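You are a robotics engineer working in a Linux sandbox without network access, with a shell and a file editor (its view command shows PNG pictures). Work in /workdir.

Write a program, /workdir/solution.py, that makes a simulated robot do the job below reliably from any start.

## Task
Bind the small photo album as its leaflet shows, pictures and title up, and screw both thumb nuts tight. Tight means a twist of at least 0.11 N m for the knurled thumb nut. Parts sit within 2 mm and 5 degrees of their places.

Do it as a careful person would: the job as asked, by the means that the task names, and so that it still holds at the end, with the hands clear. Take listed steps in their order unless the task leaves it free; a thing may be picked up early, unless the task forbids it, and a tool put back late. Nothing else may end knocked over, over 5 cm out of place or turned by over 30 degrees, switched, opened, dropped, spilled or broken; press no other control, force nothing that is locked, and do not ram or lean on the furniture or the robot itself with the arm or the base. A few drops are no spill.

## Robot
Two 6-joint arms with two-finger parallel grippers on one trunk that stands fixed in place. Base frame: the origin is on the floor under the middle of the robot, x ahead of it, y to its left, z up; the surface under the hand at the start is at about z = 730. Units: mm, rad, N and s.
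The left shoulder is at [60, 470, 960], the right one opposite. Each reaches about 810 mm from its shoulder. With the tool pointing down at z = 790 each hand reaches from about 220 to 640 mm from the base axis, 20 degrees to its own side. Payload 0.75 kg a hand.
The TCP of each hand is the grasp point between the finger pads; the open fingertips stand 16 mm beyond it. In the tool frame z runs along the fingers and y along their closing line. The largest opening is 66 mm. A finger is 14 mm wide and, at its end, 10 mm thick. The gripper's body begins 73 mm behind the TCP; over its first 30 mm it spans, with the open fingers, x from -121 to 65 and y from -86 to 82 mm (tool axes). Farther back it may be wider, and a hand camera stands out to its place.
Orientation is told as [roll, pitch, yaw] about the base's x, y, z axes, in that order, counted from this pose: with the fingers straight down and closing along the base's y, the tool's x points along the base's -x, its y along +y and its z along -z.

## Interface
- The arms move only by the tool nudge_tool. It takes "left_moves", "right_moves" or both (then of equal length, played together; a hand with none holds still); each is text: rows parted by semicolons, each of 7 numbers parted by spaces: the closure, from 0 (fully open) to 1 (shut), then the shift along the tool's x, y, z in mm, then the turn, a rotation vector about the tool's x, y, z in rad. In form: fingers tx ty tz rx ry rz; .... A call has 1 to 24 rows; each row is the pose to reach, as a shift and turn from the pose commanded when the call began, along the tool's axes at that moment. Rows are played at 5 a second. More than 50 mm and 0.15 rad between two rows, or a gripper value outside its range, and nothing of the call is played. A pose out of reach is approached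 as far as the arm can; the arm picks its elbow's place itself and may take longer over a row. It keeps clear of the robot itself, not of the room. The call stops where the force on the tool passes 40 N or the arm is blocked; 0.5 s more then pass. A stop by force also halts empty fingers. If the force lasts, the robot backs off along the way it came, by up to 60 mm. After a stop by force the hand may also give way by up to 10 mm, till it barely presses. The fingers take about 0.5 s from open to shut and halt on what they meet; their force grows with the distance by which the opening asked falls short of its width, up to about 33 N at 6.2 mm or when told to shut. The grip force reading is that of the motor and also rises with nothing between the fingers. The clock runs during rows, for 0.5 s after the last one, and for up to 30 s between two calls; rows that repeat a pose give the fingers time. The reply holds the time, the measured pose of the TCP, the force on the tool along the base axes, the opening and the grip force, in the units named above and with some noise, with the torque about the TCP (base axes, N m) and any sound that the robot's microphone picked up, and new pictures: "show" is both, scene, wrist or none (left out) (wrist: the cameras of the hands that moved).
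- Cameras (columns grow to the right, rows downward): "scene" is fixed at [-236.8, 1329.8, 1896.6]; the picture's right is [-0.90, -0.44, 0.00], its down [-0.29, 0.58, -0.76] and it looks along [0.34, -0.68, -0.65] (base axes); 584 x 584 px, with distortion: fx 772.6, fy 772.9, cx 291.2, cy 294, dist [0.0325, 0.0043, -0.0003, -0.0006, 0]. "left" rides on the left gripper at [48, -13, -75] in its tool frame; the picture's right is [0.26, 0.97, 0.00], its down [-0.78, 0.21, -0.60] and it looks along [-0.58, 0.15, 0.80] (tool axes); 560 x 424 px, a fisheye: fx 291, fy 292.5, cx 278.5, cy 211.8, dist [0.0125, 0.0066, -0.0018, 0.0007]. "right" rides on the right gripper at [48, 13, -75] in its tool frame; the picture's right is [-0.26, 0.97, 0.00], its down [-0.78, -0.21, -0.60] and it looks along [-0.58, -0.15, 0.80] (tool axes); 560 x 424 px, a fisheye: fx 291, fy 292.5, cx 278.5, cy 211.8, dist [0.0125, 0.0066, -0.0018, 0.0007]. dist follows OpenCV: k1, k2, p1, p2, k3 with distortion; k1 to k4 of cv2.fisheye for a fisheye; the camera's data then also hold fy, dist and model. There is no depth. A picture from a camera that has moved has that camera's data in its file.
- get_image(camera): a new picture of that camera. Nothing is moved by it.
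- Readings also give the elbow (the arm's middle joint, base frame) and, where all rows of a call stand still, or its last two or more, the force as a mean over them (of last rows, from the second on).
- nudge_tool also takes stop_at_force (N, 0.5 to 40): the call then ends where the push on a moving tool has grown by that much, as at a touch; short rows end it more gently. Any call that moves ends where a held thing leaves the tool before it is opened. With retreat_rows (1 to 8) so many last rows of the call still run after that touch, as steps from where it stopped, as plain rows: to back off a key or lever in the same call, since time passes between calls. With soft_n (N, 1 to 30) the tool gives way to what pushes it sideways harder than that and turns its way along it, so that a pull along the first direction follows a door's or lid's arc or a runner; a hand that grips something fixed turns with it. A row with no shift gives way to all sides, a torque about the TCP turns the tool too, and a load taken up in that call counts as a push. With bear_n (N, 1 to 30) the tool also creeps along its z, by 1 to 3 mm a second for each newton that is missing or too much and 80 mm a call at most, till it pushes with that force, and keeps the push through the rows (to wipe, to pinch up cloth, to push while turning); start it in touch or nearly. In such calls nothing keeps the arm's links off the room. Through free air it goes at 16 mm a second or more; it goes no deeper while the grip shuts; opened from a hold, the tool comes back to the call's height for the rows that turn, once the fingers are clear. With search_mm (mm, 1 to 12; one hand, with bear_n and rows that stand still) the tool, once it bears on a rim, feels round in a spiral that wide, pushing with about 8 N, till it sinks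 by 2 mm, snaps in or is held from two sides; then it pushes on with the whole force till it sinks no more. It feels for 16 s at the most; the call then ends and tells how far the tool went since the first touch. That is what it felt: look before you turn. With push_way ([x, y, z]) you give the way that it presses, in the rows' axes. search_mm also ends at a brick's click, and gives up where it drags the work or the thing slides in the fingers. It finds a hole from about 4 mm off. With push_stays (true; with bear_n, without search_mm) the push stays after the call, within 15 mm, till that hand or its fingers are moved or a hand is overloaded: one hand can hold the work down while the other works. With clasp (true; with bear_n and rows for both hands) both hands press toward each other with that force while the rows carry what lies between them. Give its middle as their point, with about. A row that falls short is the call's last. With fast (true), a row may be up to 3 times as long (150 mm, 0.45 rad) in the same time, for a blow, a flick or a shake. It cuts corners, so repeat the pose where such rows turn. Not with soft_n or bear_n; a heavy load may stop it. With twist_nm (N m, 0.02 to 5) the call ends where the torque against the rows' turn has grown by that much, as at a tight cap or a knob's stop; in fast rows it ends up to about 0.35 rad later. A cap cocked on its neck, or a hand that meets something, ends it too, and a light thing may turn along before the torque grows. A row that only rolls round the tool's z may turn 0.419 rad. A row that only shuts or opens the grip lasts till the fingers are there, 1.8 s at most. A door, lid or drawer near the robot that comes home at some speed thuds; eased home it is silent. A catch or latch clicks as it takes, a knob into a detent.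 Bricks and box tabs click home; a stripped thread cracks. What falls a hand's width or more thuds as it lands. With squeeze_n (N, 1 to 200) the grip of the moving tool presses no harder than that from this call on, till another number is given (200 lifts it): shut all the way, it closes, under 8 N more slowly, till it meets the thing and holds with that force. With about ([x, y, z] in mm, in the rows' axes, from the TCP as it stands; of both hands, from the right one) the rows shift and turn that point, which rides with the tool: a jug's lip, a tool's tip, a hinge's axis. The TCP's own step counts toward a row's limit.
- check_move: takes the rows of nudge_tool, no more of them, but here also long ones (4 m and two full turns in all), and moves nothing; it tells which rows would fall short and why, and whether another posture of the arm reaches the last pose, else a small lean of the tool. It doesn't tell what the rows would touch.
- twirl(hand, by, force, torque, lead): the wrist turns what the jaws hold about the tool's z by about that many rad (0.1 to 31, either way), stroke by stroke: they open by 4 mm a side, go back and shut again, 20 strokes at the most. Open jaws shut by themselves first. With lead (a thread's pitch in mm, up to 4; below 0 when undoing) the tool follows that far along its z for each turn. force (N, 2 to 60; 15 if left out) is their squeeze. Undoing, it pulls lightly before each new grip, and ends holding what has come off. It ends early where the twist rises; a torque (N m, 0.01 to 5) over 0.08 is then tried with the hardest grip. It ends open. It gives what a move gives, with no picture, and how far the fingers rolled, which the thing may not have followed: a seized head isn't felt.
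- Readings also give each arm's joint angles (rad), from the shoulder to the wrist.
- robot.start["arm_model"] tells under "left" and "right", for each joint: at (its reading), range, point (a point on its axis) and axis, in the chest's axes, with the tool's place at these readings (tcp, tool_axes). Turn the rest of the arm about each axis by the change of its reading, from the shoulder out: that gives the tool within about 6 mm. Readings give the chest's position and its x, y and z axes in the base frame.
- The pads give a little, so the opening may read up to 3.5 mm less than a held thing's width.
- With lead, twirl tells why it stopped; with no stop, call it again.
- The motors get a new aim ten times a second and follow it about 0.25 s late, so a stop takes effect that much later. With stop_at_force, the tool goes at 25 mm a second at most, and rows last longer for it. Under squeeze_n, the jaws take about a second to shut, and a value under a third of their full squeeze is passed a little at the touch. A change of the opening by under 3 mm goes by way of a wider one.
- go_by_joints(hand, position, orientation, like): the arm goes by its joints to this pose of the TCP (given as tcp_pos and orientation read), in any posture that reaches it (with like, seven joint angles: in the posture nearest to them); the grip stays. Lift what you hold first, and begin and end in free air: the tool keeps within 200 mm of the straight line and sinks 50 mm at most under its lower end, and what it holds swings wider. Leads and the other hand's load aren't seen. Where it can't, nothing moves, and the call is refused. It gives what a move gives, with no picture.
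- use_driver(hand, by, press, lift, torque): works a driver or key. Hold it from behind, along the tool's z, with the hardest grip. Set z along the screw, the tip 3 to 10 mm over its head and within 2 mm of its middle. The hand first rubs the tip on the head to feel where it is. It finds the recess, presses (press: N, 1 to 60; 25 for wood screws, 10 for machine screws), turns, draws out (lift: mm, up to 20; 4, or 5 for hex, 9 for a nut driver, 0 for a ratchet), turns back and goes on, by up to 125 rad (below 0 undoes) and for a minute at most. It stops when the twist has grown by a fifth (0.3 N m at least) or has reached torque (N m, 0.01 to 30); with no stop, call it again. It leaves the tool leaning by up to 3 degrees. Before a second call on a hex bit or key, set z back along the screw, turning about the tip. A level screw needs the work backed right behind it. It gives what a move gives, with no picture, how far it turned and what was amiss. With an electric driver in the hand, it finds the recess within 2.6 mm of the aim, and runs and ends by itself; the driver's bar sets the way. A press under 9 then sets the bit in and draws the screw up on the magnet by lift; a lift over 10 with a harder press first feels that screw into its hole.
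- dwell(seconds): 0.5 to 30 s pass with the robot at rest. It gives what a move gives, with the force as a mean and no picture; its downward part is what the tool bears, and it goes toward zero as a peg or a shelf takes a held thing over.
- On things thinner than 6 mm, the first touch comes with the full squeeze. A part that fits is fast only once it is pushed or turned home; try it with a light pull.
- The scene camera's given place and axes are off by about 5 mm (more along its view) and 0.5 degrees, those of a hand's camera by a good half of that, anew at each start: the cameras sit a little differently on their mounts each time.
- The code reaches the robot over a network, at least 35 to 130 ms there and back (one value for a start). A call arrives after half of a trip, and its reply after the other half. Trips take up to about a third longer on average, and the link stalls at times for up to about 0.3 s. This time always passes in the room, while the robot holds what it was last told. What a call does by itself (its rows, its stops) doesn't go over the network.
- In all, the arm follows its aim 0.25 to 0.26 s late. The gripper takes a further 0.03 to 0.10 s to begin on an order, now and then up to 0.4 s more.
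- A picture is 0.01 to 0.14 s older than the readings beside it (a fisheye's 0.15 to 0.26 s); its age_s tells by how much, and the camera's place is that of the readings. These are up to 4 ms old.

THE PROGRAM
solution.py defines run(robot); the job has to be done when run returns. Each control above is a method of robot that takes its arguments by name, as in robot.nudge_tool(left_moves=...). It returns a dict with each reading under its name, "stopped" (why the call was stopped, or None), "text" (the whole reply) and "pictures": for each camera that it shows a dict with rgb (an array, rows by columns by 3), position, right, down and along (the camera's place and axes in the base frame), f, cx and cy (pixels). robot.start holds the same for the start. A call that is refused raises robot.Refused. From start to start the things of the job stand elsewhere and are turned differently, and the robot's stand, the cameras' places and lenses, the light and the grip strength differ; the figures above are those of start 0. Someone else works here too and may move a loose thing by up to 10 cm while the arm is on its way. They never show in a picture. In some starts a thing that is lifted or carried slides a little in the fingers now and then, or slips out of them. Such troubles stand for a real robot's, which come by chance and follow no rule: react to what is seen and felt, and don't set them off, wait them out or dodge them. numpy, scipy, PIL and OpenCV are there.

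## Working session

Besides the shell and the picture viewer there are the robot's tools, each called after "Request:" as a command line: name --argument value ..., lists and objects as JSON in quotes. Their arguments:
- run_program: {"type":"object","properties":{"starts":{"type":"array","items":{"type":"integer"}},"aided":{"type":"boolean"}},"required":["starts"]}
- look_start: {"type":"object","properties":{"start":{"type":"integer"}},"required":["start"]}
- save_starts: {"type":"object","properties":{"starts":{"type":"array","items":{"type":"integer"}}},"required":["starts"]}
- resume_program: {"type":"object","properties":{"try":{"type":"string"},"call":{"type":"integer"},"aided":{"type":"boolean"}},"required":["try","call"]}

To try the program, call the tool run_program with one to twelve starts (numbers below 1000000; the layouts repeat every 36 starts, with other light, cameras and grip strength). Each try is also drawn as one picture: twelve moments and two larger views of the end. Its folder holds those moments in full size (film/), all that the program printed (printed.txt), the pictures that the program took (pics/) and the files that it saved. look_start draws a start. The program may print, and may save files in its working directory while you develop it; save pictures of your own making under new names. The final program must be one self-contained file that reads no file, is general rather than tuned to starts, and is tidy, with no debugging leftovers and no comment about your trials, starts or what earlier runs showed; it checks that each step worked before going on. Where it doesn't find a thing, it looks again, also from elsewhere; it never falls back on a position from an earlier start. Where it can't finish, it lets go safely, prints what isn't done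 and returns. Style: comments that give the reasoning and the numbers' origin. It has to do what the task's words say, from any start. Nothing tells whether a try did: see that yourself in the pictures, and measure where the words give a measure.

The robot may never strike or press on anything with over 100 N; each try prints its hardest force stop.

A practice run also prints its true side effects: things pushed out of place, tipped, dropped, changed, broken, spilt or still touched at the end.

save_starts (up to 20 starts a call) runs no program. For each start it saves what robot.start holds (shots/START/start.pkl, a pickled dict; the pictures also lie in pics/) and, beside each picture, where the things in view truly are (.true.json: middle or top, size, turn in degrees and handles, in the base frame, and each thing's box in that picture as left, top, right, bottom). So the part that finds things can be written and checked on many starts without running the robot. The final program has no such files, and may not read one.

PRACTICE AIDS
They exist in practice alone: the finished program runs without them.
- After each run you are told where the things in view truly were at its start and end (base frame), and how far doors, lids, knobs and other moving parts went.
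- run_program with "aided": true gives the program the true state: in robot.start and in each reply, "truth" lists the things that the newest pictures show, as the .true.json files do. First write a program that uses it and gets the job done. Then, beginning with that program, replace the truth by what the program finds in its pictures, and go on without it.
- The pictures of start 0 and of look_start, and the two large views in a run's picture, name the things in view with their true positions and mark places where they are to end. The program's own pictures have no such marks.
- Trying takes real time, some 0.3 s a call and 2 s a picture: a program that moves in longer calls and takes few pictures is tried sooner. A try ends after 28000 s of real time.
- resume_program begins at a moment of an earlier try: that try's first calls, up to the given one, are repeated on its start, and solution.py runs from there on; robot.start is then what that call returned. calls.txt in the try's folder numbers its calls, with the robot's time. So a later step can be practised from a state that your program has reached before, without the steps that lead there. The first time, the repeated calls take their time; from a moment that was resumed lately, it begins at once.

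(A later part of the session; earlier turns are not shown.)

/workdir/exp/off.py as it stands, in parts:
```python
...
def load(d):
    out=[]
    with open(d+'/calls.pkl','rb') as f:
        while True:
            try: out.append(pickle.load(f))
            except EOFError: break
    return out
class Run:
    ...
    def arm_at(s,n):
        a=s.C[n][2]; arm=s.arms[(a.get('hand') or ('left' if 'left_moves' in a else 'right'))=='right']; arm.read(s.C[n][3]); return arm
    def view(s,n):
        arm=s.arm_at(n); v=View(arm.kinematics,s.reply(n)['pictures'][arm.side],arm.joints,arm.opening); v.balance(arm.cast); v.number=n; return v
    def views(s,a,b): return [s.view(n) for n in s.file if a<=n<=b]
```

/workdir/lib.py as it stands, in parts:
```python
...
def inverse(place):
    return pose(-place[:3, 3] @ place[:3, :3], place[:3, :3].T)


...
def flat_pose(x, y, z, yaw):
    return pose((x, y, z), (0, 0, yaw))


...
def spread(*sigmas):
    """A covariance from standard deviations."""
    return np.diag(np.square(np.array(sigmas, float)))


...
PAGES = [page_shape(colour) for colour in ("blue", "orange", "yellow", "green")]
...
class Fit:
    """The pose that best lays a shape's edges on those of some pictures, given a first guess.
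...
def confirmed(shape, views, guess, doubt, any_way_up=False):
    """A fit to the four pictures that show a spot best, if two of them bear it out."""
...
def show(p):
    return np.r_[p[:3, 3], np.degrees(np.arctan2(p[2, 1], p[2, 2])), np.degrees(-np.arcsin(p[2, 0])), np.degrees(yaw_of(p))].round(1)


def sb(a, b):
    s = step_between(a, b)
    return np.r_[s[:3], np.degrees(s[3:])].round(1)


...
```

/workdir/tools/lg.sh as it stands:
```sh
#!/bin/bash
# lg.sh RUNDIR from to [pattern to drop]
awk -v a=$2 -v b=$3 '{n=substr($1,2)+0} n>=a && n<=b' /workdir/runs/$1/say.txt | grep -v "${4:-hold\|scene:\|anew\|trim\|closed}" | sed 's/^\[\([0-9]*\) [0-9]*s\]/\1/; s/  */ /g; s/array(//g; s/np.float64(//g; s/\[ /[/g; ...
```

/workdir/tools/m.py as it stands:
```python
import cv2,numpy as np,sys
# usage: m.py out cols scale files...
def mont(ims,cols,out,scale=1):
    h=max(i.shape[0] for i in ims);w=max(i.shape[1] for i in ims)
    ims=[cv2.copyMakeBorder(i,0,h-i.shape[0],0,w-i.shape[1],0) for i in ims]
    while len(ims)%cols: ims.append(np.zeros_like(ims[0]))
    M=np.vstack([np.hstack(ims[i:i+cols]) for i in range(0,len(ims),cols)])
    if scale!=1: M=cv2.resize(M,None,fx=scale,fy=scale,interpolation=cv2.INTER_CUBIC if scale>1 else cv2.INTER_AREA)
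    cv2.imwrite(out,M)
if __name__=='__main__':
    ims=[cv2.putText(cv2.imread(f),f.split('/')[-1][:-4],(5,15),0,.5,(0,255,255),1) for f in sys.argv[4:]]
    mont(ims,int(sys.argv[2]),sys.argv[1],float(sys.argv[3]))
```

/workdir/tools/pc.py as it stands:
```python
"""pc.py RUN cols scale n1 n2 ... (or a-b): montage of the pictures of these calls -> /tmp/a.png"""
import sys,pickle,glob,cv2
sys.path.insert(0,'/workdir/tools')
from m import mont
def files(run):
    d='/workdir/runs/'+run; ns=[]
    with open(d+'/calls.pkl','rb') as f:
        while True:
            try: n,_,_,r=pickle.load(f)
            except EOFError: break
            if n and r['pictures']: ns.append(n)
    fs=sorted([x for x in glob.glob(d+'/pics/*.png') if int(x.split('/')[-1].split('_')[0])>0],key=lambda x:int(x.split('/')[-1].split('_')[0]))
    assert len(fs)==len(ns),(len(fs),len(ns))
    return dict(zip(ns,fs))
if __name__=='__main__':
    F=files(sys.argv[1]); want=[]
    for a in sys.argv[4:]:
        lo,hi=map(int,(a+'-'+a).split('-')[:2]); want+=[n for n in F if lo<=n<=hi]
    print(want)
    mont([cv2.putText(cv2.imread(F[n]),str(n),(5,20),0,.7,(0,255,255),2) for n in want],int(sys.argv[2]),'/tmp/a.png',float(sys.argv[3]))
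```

View /tmp/a.png

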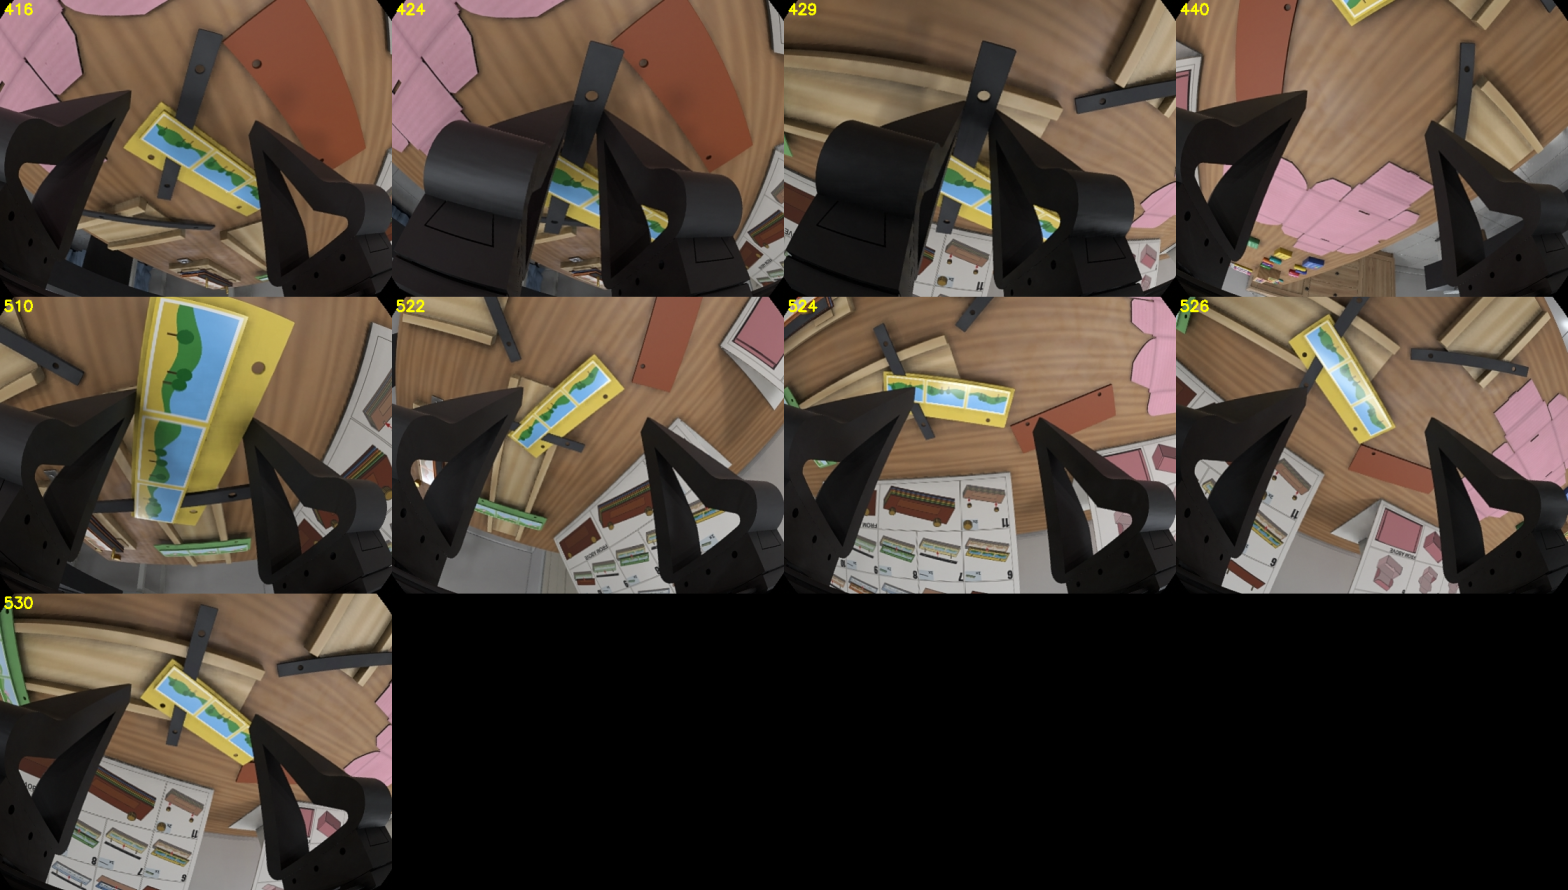

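```bash
cd /workdir/exp; cat > t25.py <<'EOF'
from off import *
np.set_printoptions(precision=1)
def rel(run,look,close,held,guess):
    R=Run(run); V=R.views(*look); sc=R.scene
    pg=confirmed(PAGES[2],V,flat_pose(*guess[:3],np.radians(guess[3])),spread(5,5,5,.2,.2,.1))
    tool=R.arm_at(close).tool; h=inverse(tool)@pg.pose
    print(run,'lying',show(pg.pose),pg.support)
    for n in held:
        v=R.view(n); f=Fit(PAGES[2],[v],v.tool@h,spread(4,4,4,.1,.1,.05)); print('  ',n,sb(v.tool@h,f.pose),'n%d'%f.support,np.degrees(np.sqrt(np.diag(f.covariance))[3:]))
rel('027_start20',(410,416),422,(424,429),(540,326,729,110))
rel('027_start20',(527,532),540,(542,546),(574,192,746,-111))
rel('027_start19',(371,377),384,(386,392),(578,209,730,-27))
rel('027_start19',(484,490),497,(499,503),(312,236,746,-158))
EOF
OMP_NUM_THREADS=1 python t25.py; python - <<'EOF'
import json,glob
for k in (19,20,24,28):
    for f in sorted(glob.glob(f'/workdir/shots/{k}/pics/*scene*.true.json')):
        d=json.load(open(f)); d=d if isinstance(d,list) else d.get('things',d)
        for t in d:
            if any(w in t['name'] for w in ('page','spacer')) and 'rest' not in t['name']: print(k,t['name'],t['centre'],t['yaw'],t['tilt'],t.get('foot_top_z'))
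EOF
```

```text
027_start20 lying [540.1 325.2 729.1  -0.4  -0.  110.2] 196.99772791303295
   424 [-1.3  0.4  0.4  0.9  0.   0.4] n16 [1.4 1.8 2. ]
   429 [-1.3  0.4  0.3  0.8  0.1  0.5] n18 [1.3 1.8 1.9]
027_start20 lying [ 573.5  191.9  746.     1.     0.  -111.4] 176.60248172987212
   542 [-0.4  0.9  0.2  0.1 -0.1  0.6] n18 [1.2 1.7 2. ]
   546 [-0.5  1.   0.2 -0.   0.1  0.7] n17 [1.3 1.8 2.1]
027_start19 lying [578.4 208.9 730.6  -1.4   0.4 -27.3] 89.7295017537605
   386 [ 1.2 -2.3  3.8 -1.8 -2.1 -0.9] n13 [1.3 1.8 1.5]
   392 [ 1.  -2.2  4.  -1.8 -2.1 -1.4] n13 [1.3 1.9 1.5]
027_start19 lying [ 311.7  235.9  746.    -3.5    1.3 -158.6] 79.52111660863514
   499 [ 0.8 -2.6  2.7 -0.7 -2.4 -0.6] n13 [1.4 2.1 1.6]
   503 [ 0.7 -2.2  2.5 -0.6 -1.8 -0.7] n8 [1.5 2.4 1.7]
19 blue album page [496.0, 29.0, 748.0] 8.0 10 [730.0, 767.0]
19 album spacer [309.0, 202.0, 747.0] -78.0 0 [746.0, 749.0]
19 orange album page [329.0, -236.0, 740.0] 166.0 14 [730.0, 749.0]
19 album spacer [325.0, 278.0, 759.0] -62.0 16 [735.0, 784.0]
19 yellow album page [399.0, 243.0, 745.0] 8.0 14 [734.0, 756.0]
19 album spacer [433.0, 119.0, 741.0] 27.0 7 [730.0, 751.0]
19 green album page [511.0, -140.0, 748.0] 178.0 0 [746.0, 751.0]
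19 album spacer [495.0, 127.0, 747.0] 27.0 0 [746.0, 749.0]
20 blue album page [308.0, 224.0, 747.0] -87.0 10 [730.0, 764.0]
20 album spacer [523.0, 62.0, 747.0] 171.0 0 [746.0, 749.0]
20 orange album page [531.0, -198.0, 748.0] 31.0 0 [746.0, 751.0]
20 album spacer [357.0, 282.0, 747.0] -88.0 0 [746.0, 749.0]
20 yellow album page [477.0, 293.0, 746.0] 70.0 7 [736.0, 756.0]
20 album spacer [401.0, 283.0, 747.0] -88.0 0 [746.0, 749.0]
20 green album page [566.0, -87.0, 748.0] 4.0 0 [746.0, 751.0]
20 album spacer [506.0, 340.0, 742.0] 7.0 7 [730.0, 755.0]
24 blue album page [529.0, 238.0, 744.0] 90.0 4 [735.0, 753.0]
24 album spacer [278.0, 476.0, 743.0] -93.0 8 [730.0, 756.0]
24 orange album page [397.0, -82.0, 741.0] 3.0 6 [730.0, 752.0]
24 album spacer [311.0, 395.0, 747.0] -96.0 0 [746.0, 749.0]
24 yellow album page [420.0, 431.0, 750.0] 159.0 11 [730.0, 769.0]
24 album spacer [521.0, 297.0, 748.0] -20.0 5 [746.0, 750.0]
24 green album page [525.0, 18.0, 748.0] -2.0 0 [746.0, 751.0]
24 album spacer [398.0, 386.0, 747.0] -96.0 0 [746.0, 749.0]
28 blue album page [491.0, 194.0, 748.0] -4.0 0 [746.0, 751.0]
28 album spacer [301.0, 306.0, 745.0] 102.0 9 [730.0, 759.0]
28 orange album page [474.0, -73.0, 748.0] -4.0 0 [746.0, 751.0]
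28 album spacer [442.0, 470.0, 736.0] 106.0 16 [730.0, 743.0]
28 yellow album page [400.0, 432.0, 751.0] 143.0 16 [730.0, 772.0]
28 album spacer [544.0, 355.0, 741.0] -112.0 60 [730.0, 751.0]
28 green album page [480.0, 16.0, 748.0] -4.0 0 [746.0, 751.0]
28 album spacer [398.0, 386.0, 751.0] -81.0 4 [743.0, 759.0]
```

```bash
cd /workdir; W=420 tools/lg.sh 027_start18 50 205 'trim\|over\|  in \|hold\|down \[' | cut -c1-520 | tail -12; W=300 tools/lg.sh 027_start21 590 640 'trim' | cut -c1-300;  python tools/pc.py 027_start18 3 1 163-202 | tail -1; cp /tmp/a.png /tmp/b.png; python tools/pc.py 027_start21 4 0.8 600-640 | tail -1
```

```text
156 DONE spacer
159 PLAN Grasp thumb nut right cost 4.1 at [439.6 -179.1 756.5 -4. 89.9 -5.2] n56 off -4 tilt -30 ask 0 lift 1.1 
165 unseen
168 anew Grasp thumb nut right cost 5.6 at [439.6 -179.1 756.5 -4. 89.9 -5.2] n56 off -1 tilt -30 ask 0 lift 1.7 
177 closed 0.2 [-1.3 1. -0.4 -0.7 -0.4 0.3]
177 SETBACK the fingers missed the thumb nut
187 scene: ora [518, -177, 746, 0, 0, 0] n343; spa [377, 249, 748, 14, 1, 89] n265; spa [421, 248, 748, 13, 0, 89] n148; yel [445, 236, 746, -8, -8, -132] n374; gre [520, -88, 745, 1, 0, -1] n514; fro [522, 2, 747, -2, 0, -1] n263; thu [316, -142, 730, 1, 0, 0] n49; thu [440, -179, 756, -4, 90, -5] n56 | rests [[528, 4, 90], [360, 250, 0]]
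187 PLAN Grasp thumb nut right cost 8.2 at [439.6 -179.1 756.5 -4. 89.9 -5.2] n56 off -2 tilt -30 ask 0 lift 2.9 
193 unseen
196 anew Grasp thumb nut right cost 8.6 at [439.6 -179.1 756.5 -4. 89.9 -5.2] n56 off -1 tilt -30 ask 0 lift 1.7 
202 closed 0.2 [0.6 -3.3 7.6 0.8 1.1 0.1]
202 SETBACK the fingers missed the thumb nut
591 down [-0.7 -1.7 -1.4 0.1 -0.2 0.1]
593 closed 57.3 [-0.8 -1.7 -0.9 0.1 -0.1 0.1]
595 hold [1.7 1.3 0.2 0.1 -0.8 0.8] n126 0.75 57.3
599 hold [-0. -0. -0.1 -0.3 0.1 0.] n120 0.72 57.3
602 hold [-0. 0. 0. 0.1 0. 0.] n129 0.77 57.3
607 over [0.4 -0.1 3.1 0.3 -0.2 0.]
609 hold [0.1 -0. -0.1 -0.2 0. -0.] n130 0.77 57.3
609 in [0.8 0.1 -8.6 0.2 -0.4 0.] [-8.94 -8.09] lift 1.0
617 PLACED green page ([0.3, -0.3, -0.8, -0. , -0.3, -0.1]), 276, 0.77))
617 DONE green page
617 PLAN Pull spacer left cost 6.2 at [228.3 388.9 745.2 -10.7 0.7 83.5] n116 off 75 tilt 32 ask -1 [79.49 -9. 0.]
623 anew Pull spacer left cost 6.2 at [225. 388.9 746.6 -12.1 0.4 83.7] n160 off 75 tilt 32 ask -0 [79.52 -8.72 0.]
627 hook [1.9 0.6 0.1 -0. 0.3 0.1]
628 ! nudge_tool None ['heard: thud, thud']
638 search for spacer
[163, 165, 167, 183, 185, 187, 191, 193, 195]
[602, 609, 615, 617, 621, 623, 634, 636, 638]
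```

View /tmp/b.png

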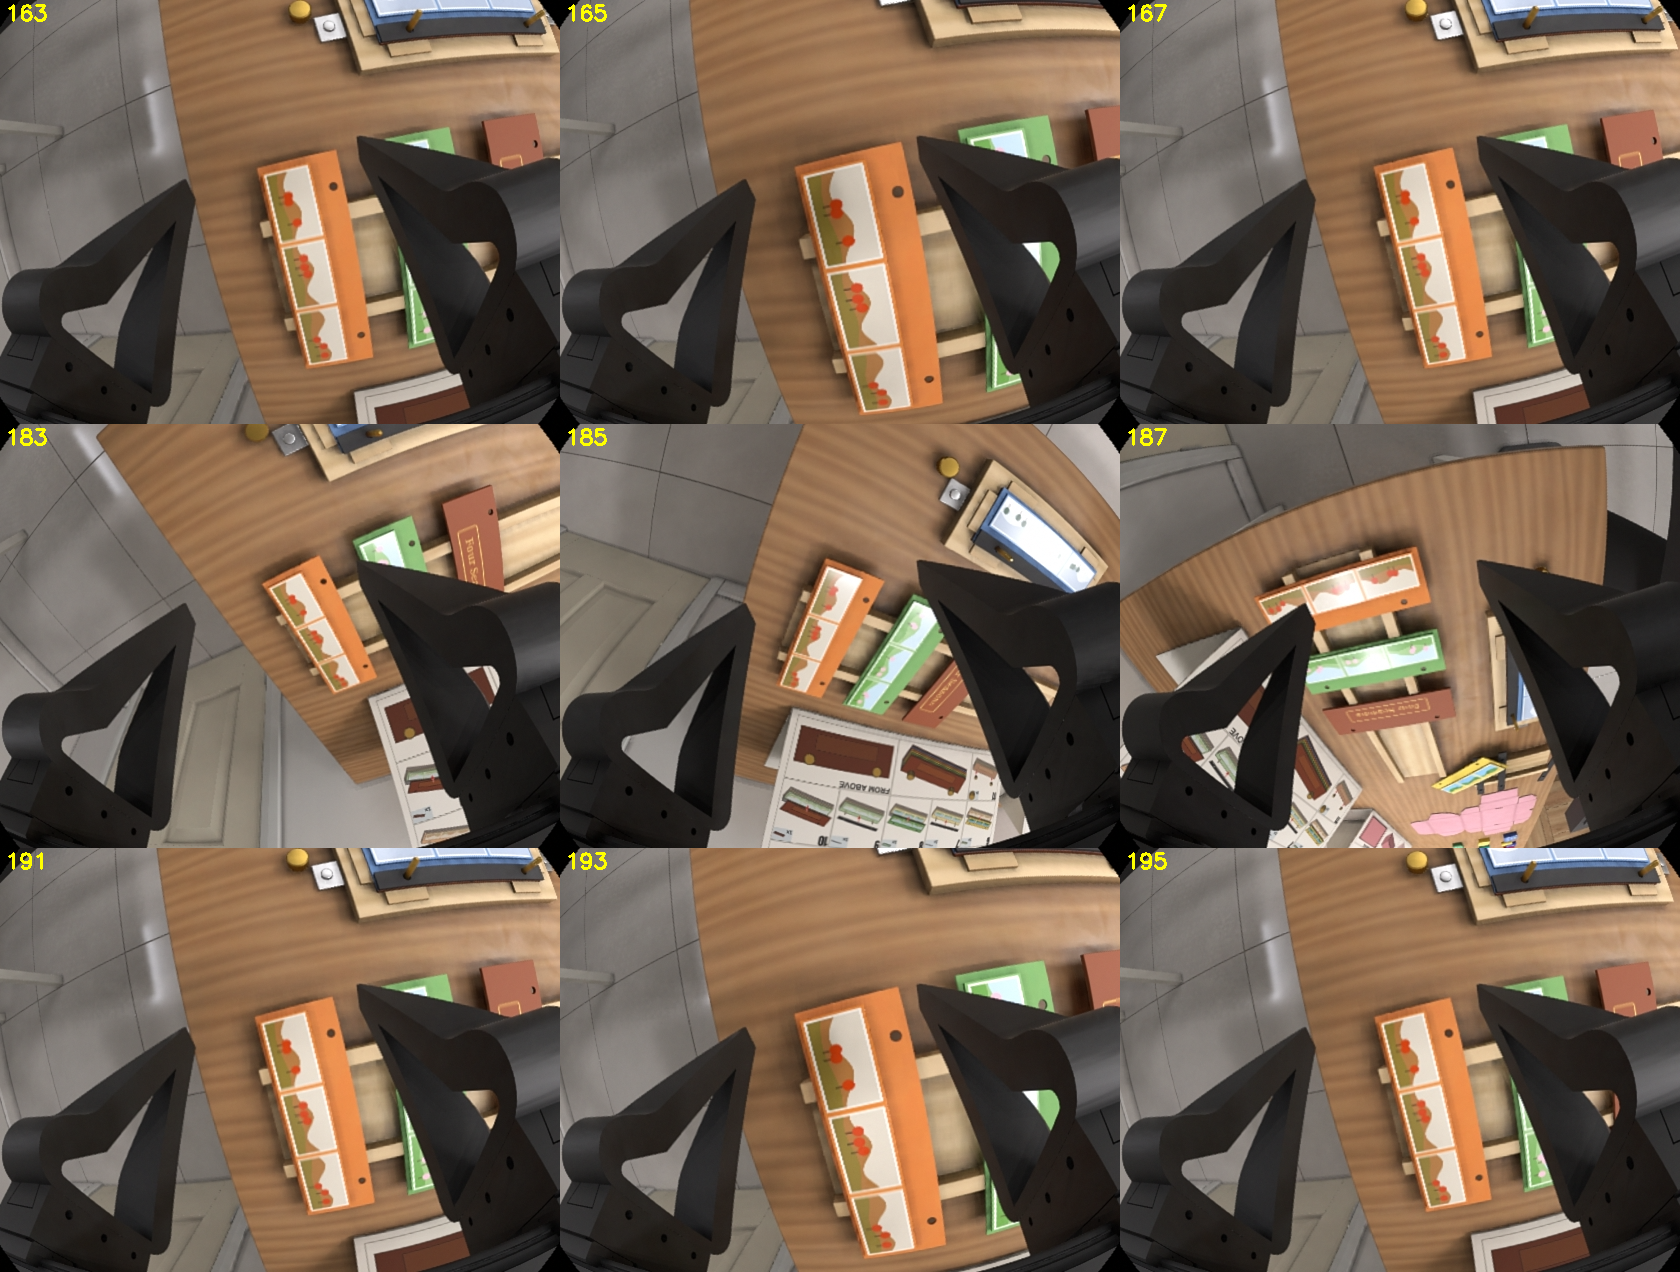

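View /tmp/a.png

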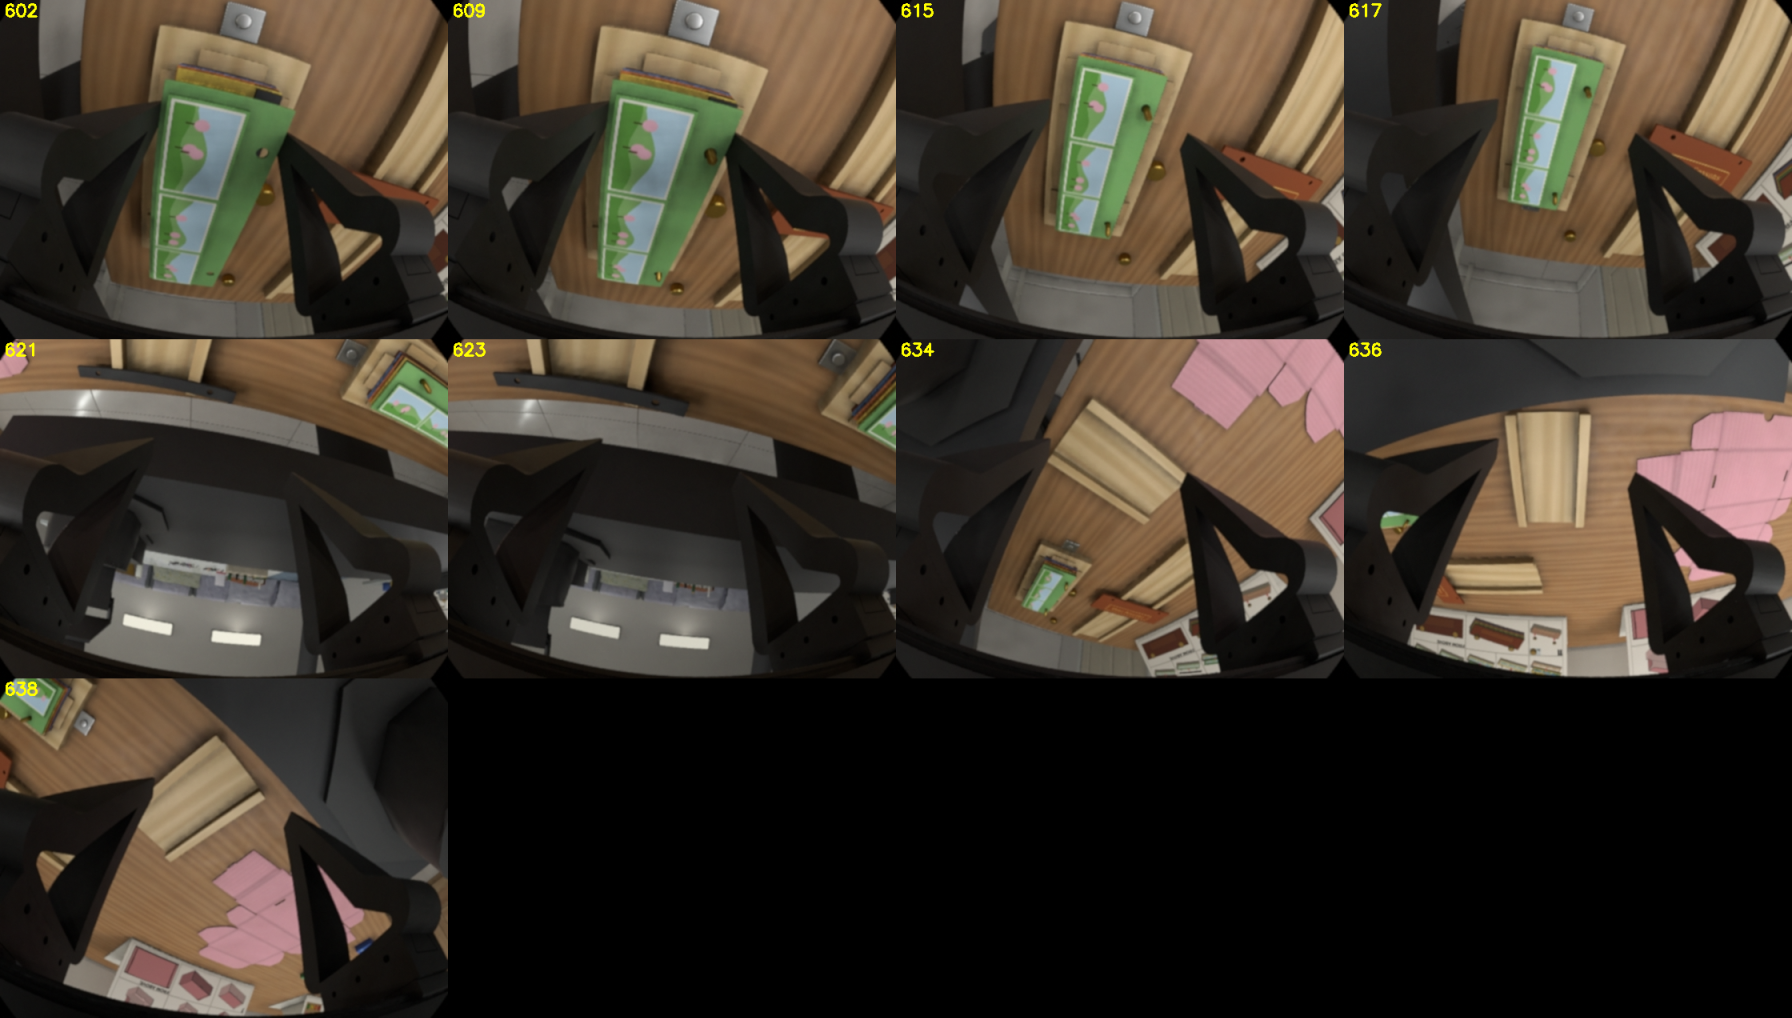

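```bash
cd /workdir; wc -l src/*.py; ls runs | tail -30; df -h . | tail -1
```

```text
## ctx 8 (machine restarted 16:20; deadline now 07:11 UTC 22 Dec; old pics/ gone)
Wrote: screw (2 torque stops, 0.125), Pull stations along axis, shortfall -> Stopped, rider check, work/leave. src_023 = copy of sources before that.
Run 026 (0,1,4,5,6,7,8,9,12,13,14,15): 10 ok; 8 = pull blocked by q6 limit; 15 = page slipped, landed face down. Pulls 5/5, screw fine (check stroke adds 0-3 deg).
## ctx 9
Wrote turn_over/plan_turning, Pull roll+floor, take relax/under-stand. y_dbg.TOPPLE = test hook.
    85 src/a_geometry.py
   123 src/b_kinematics.py
   189 src/c_camera.py
   147 src/d_shapes.py
   236 src/e_fitting.py
    67 src/f_calibration.py
   230 src/g_arm.py
   343 src/h_scene.py
   352 src/i_planning.py
   103 src/j_survey.py
   449 src/k_job.py
   144 src/y_dbg.py
  2468 total
023_start24
023_start28
023_start35
023_start7
024_start7
025_start24
026_start0
026_start1
026_start12
026_start13
026_start14
026_start15
026_start4
026_start5
026_start6
026_start7
026_start8
026_start9
027_start10
027_start16
027_start17
027_start18
027_start19
027_start2
027_start20
027_start21
027_start23
027_start25
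027_start3
027_start8
/dev/vda        252G  3.1G   79G   4% /
```

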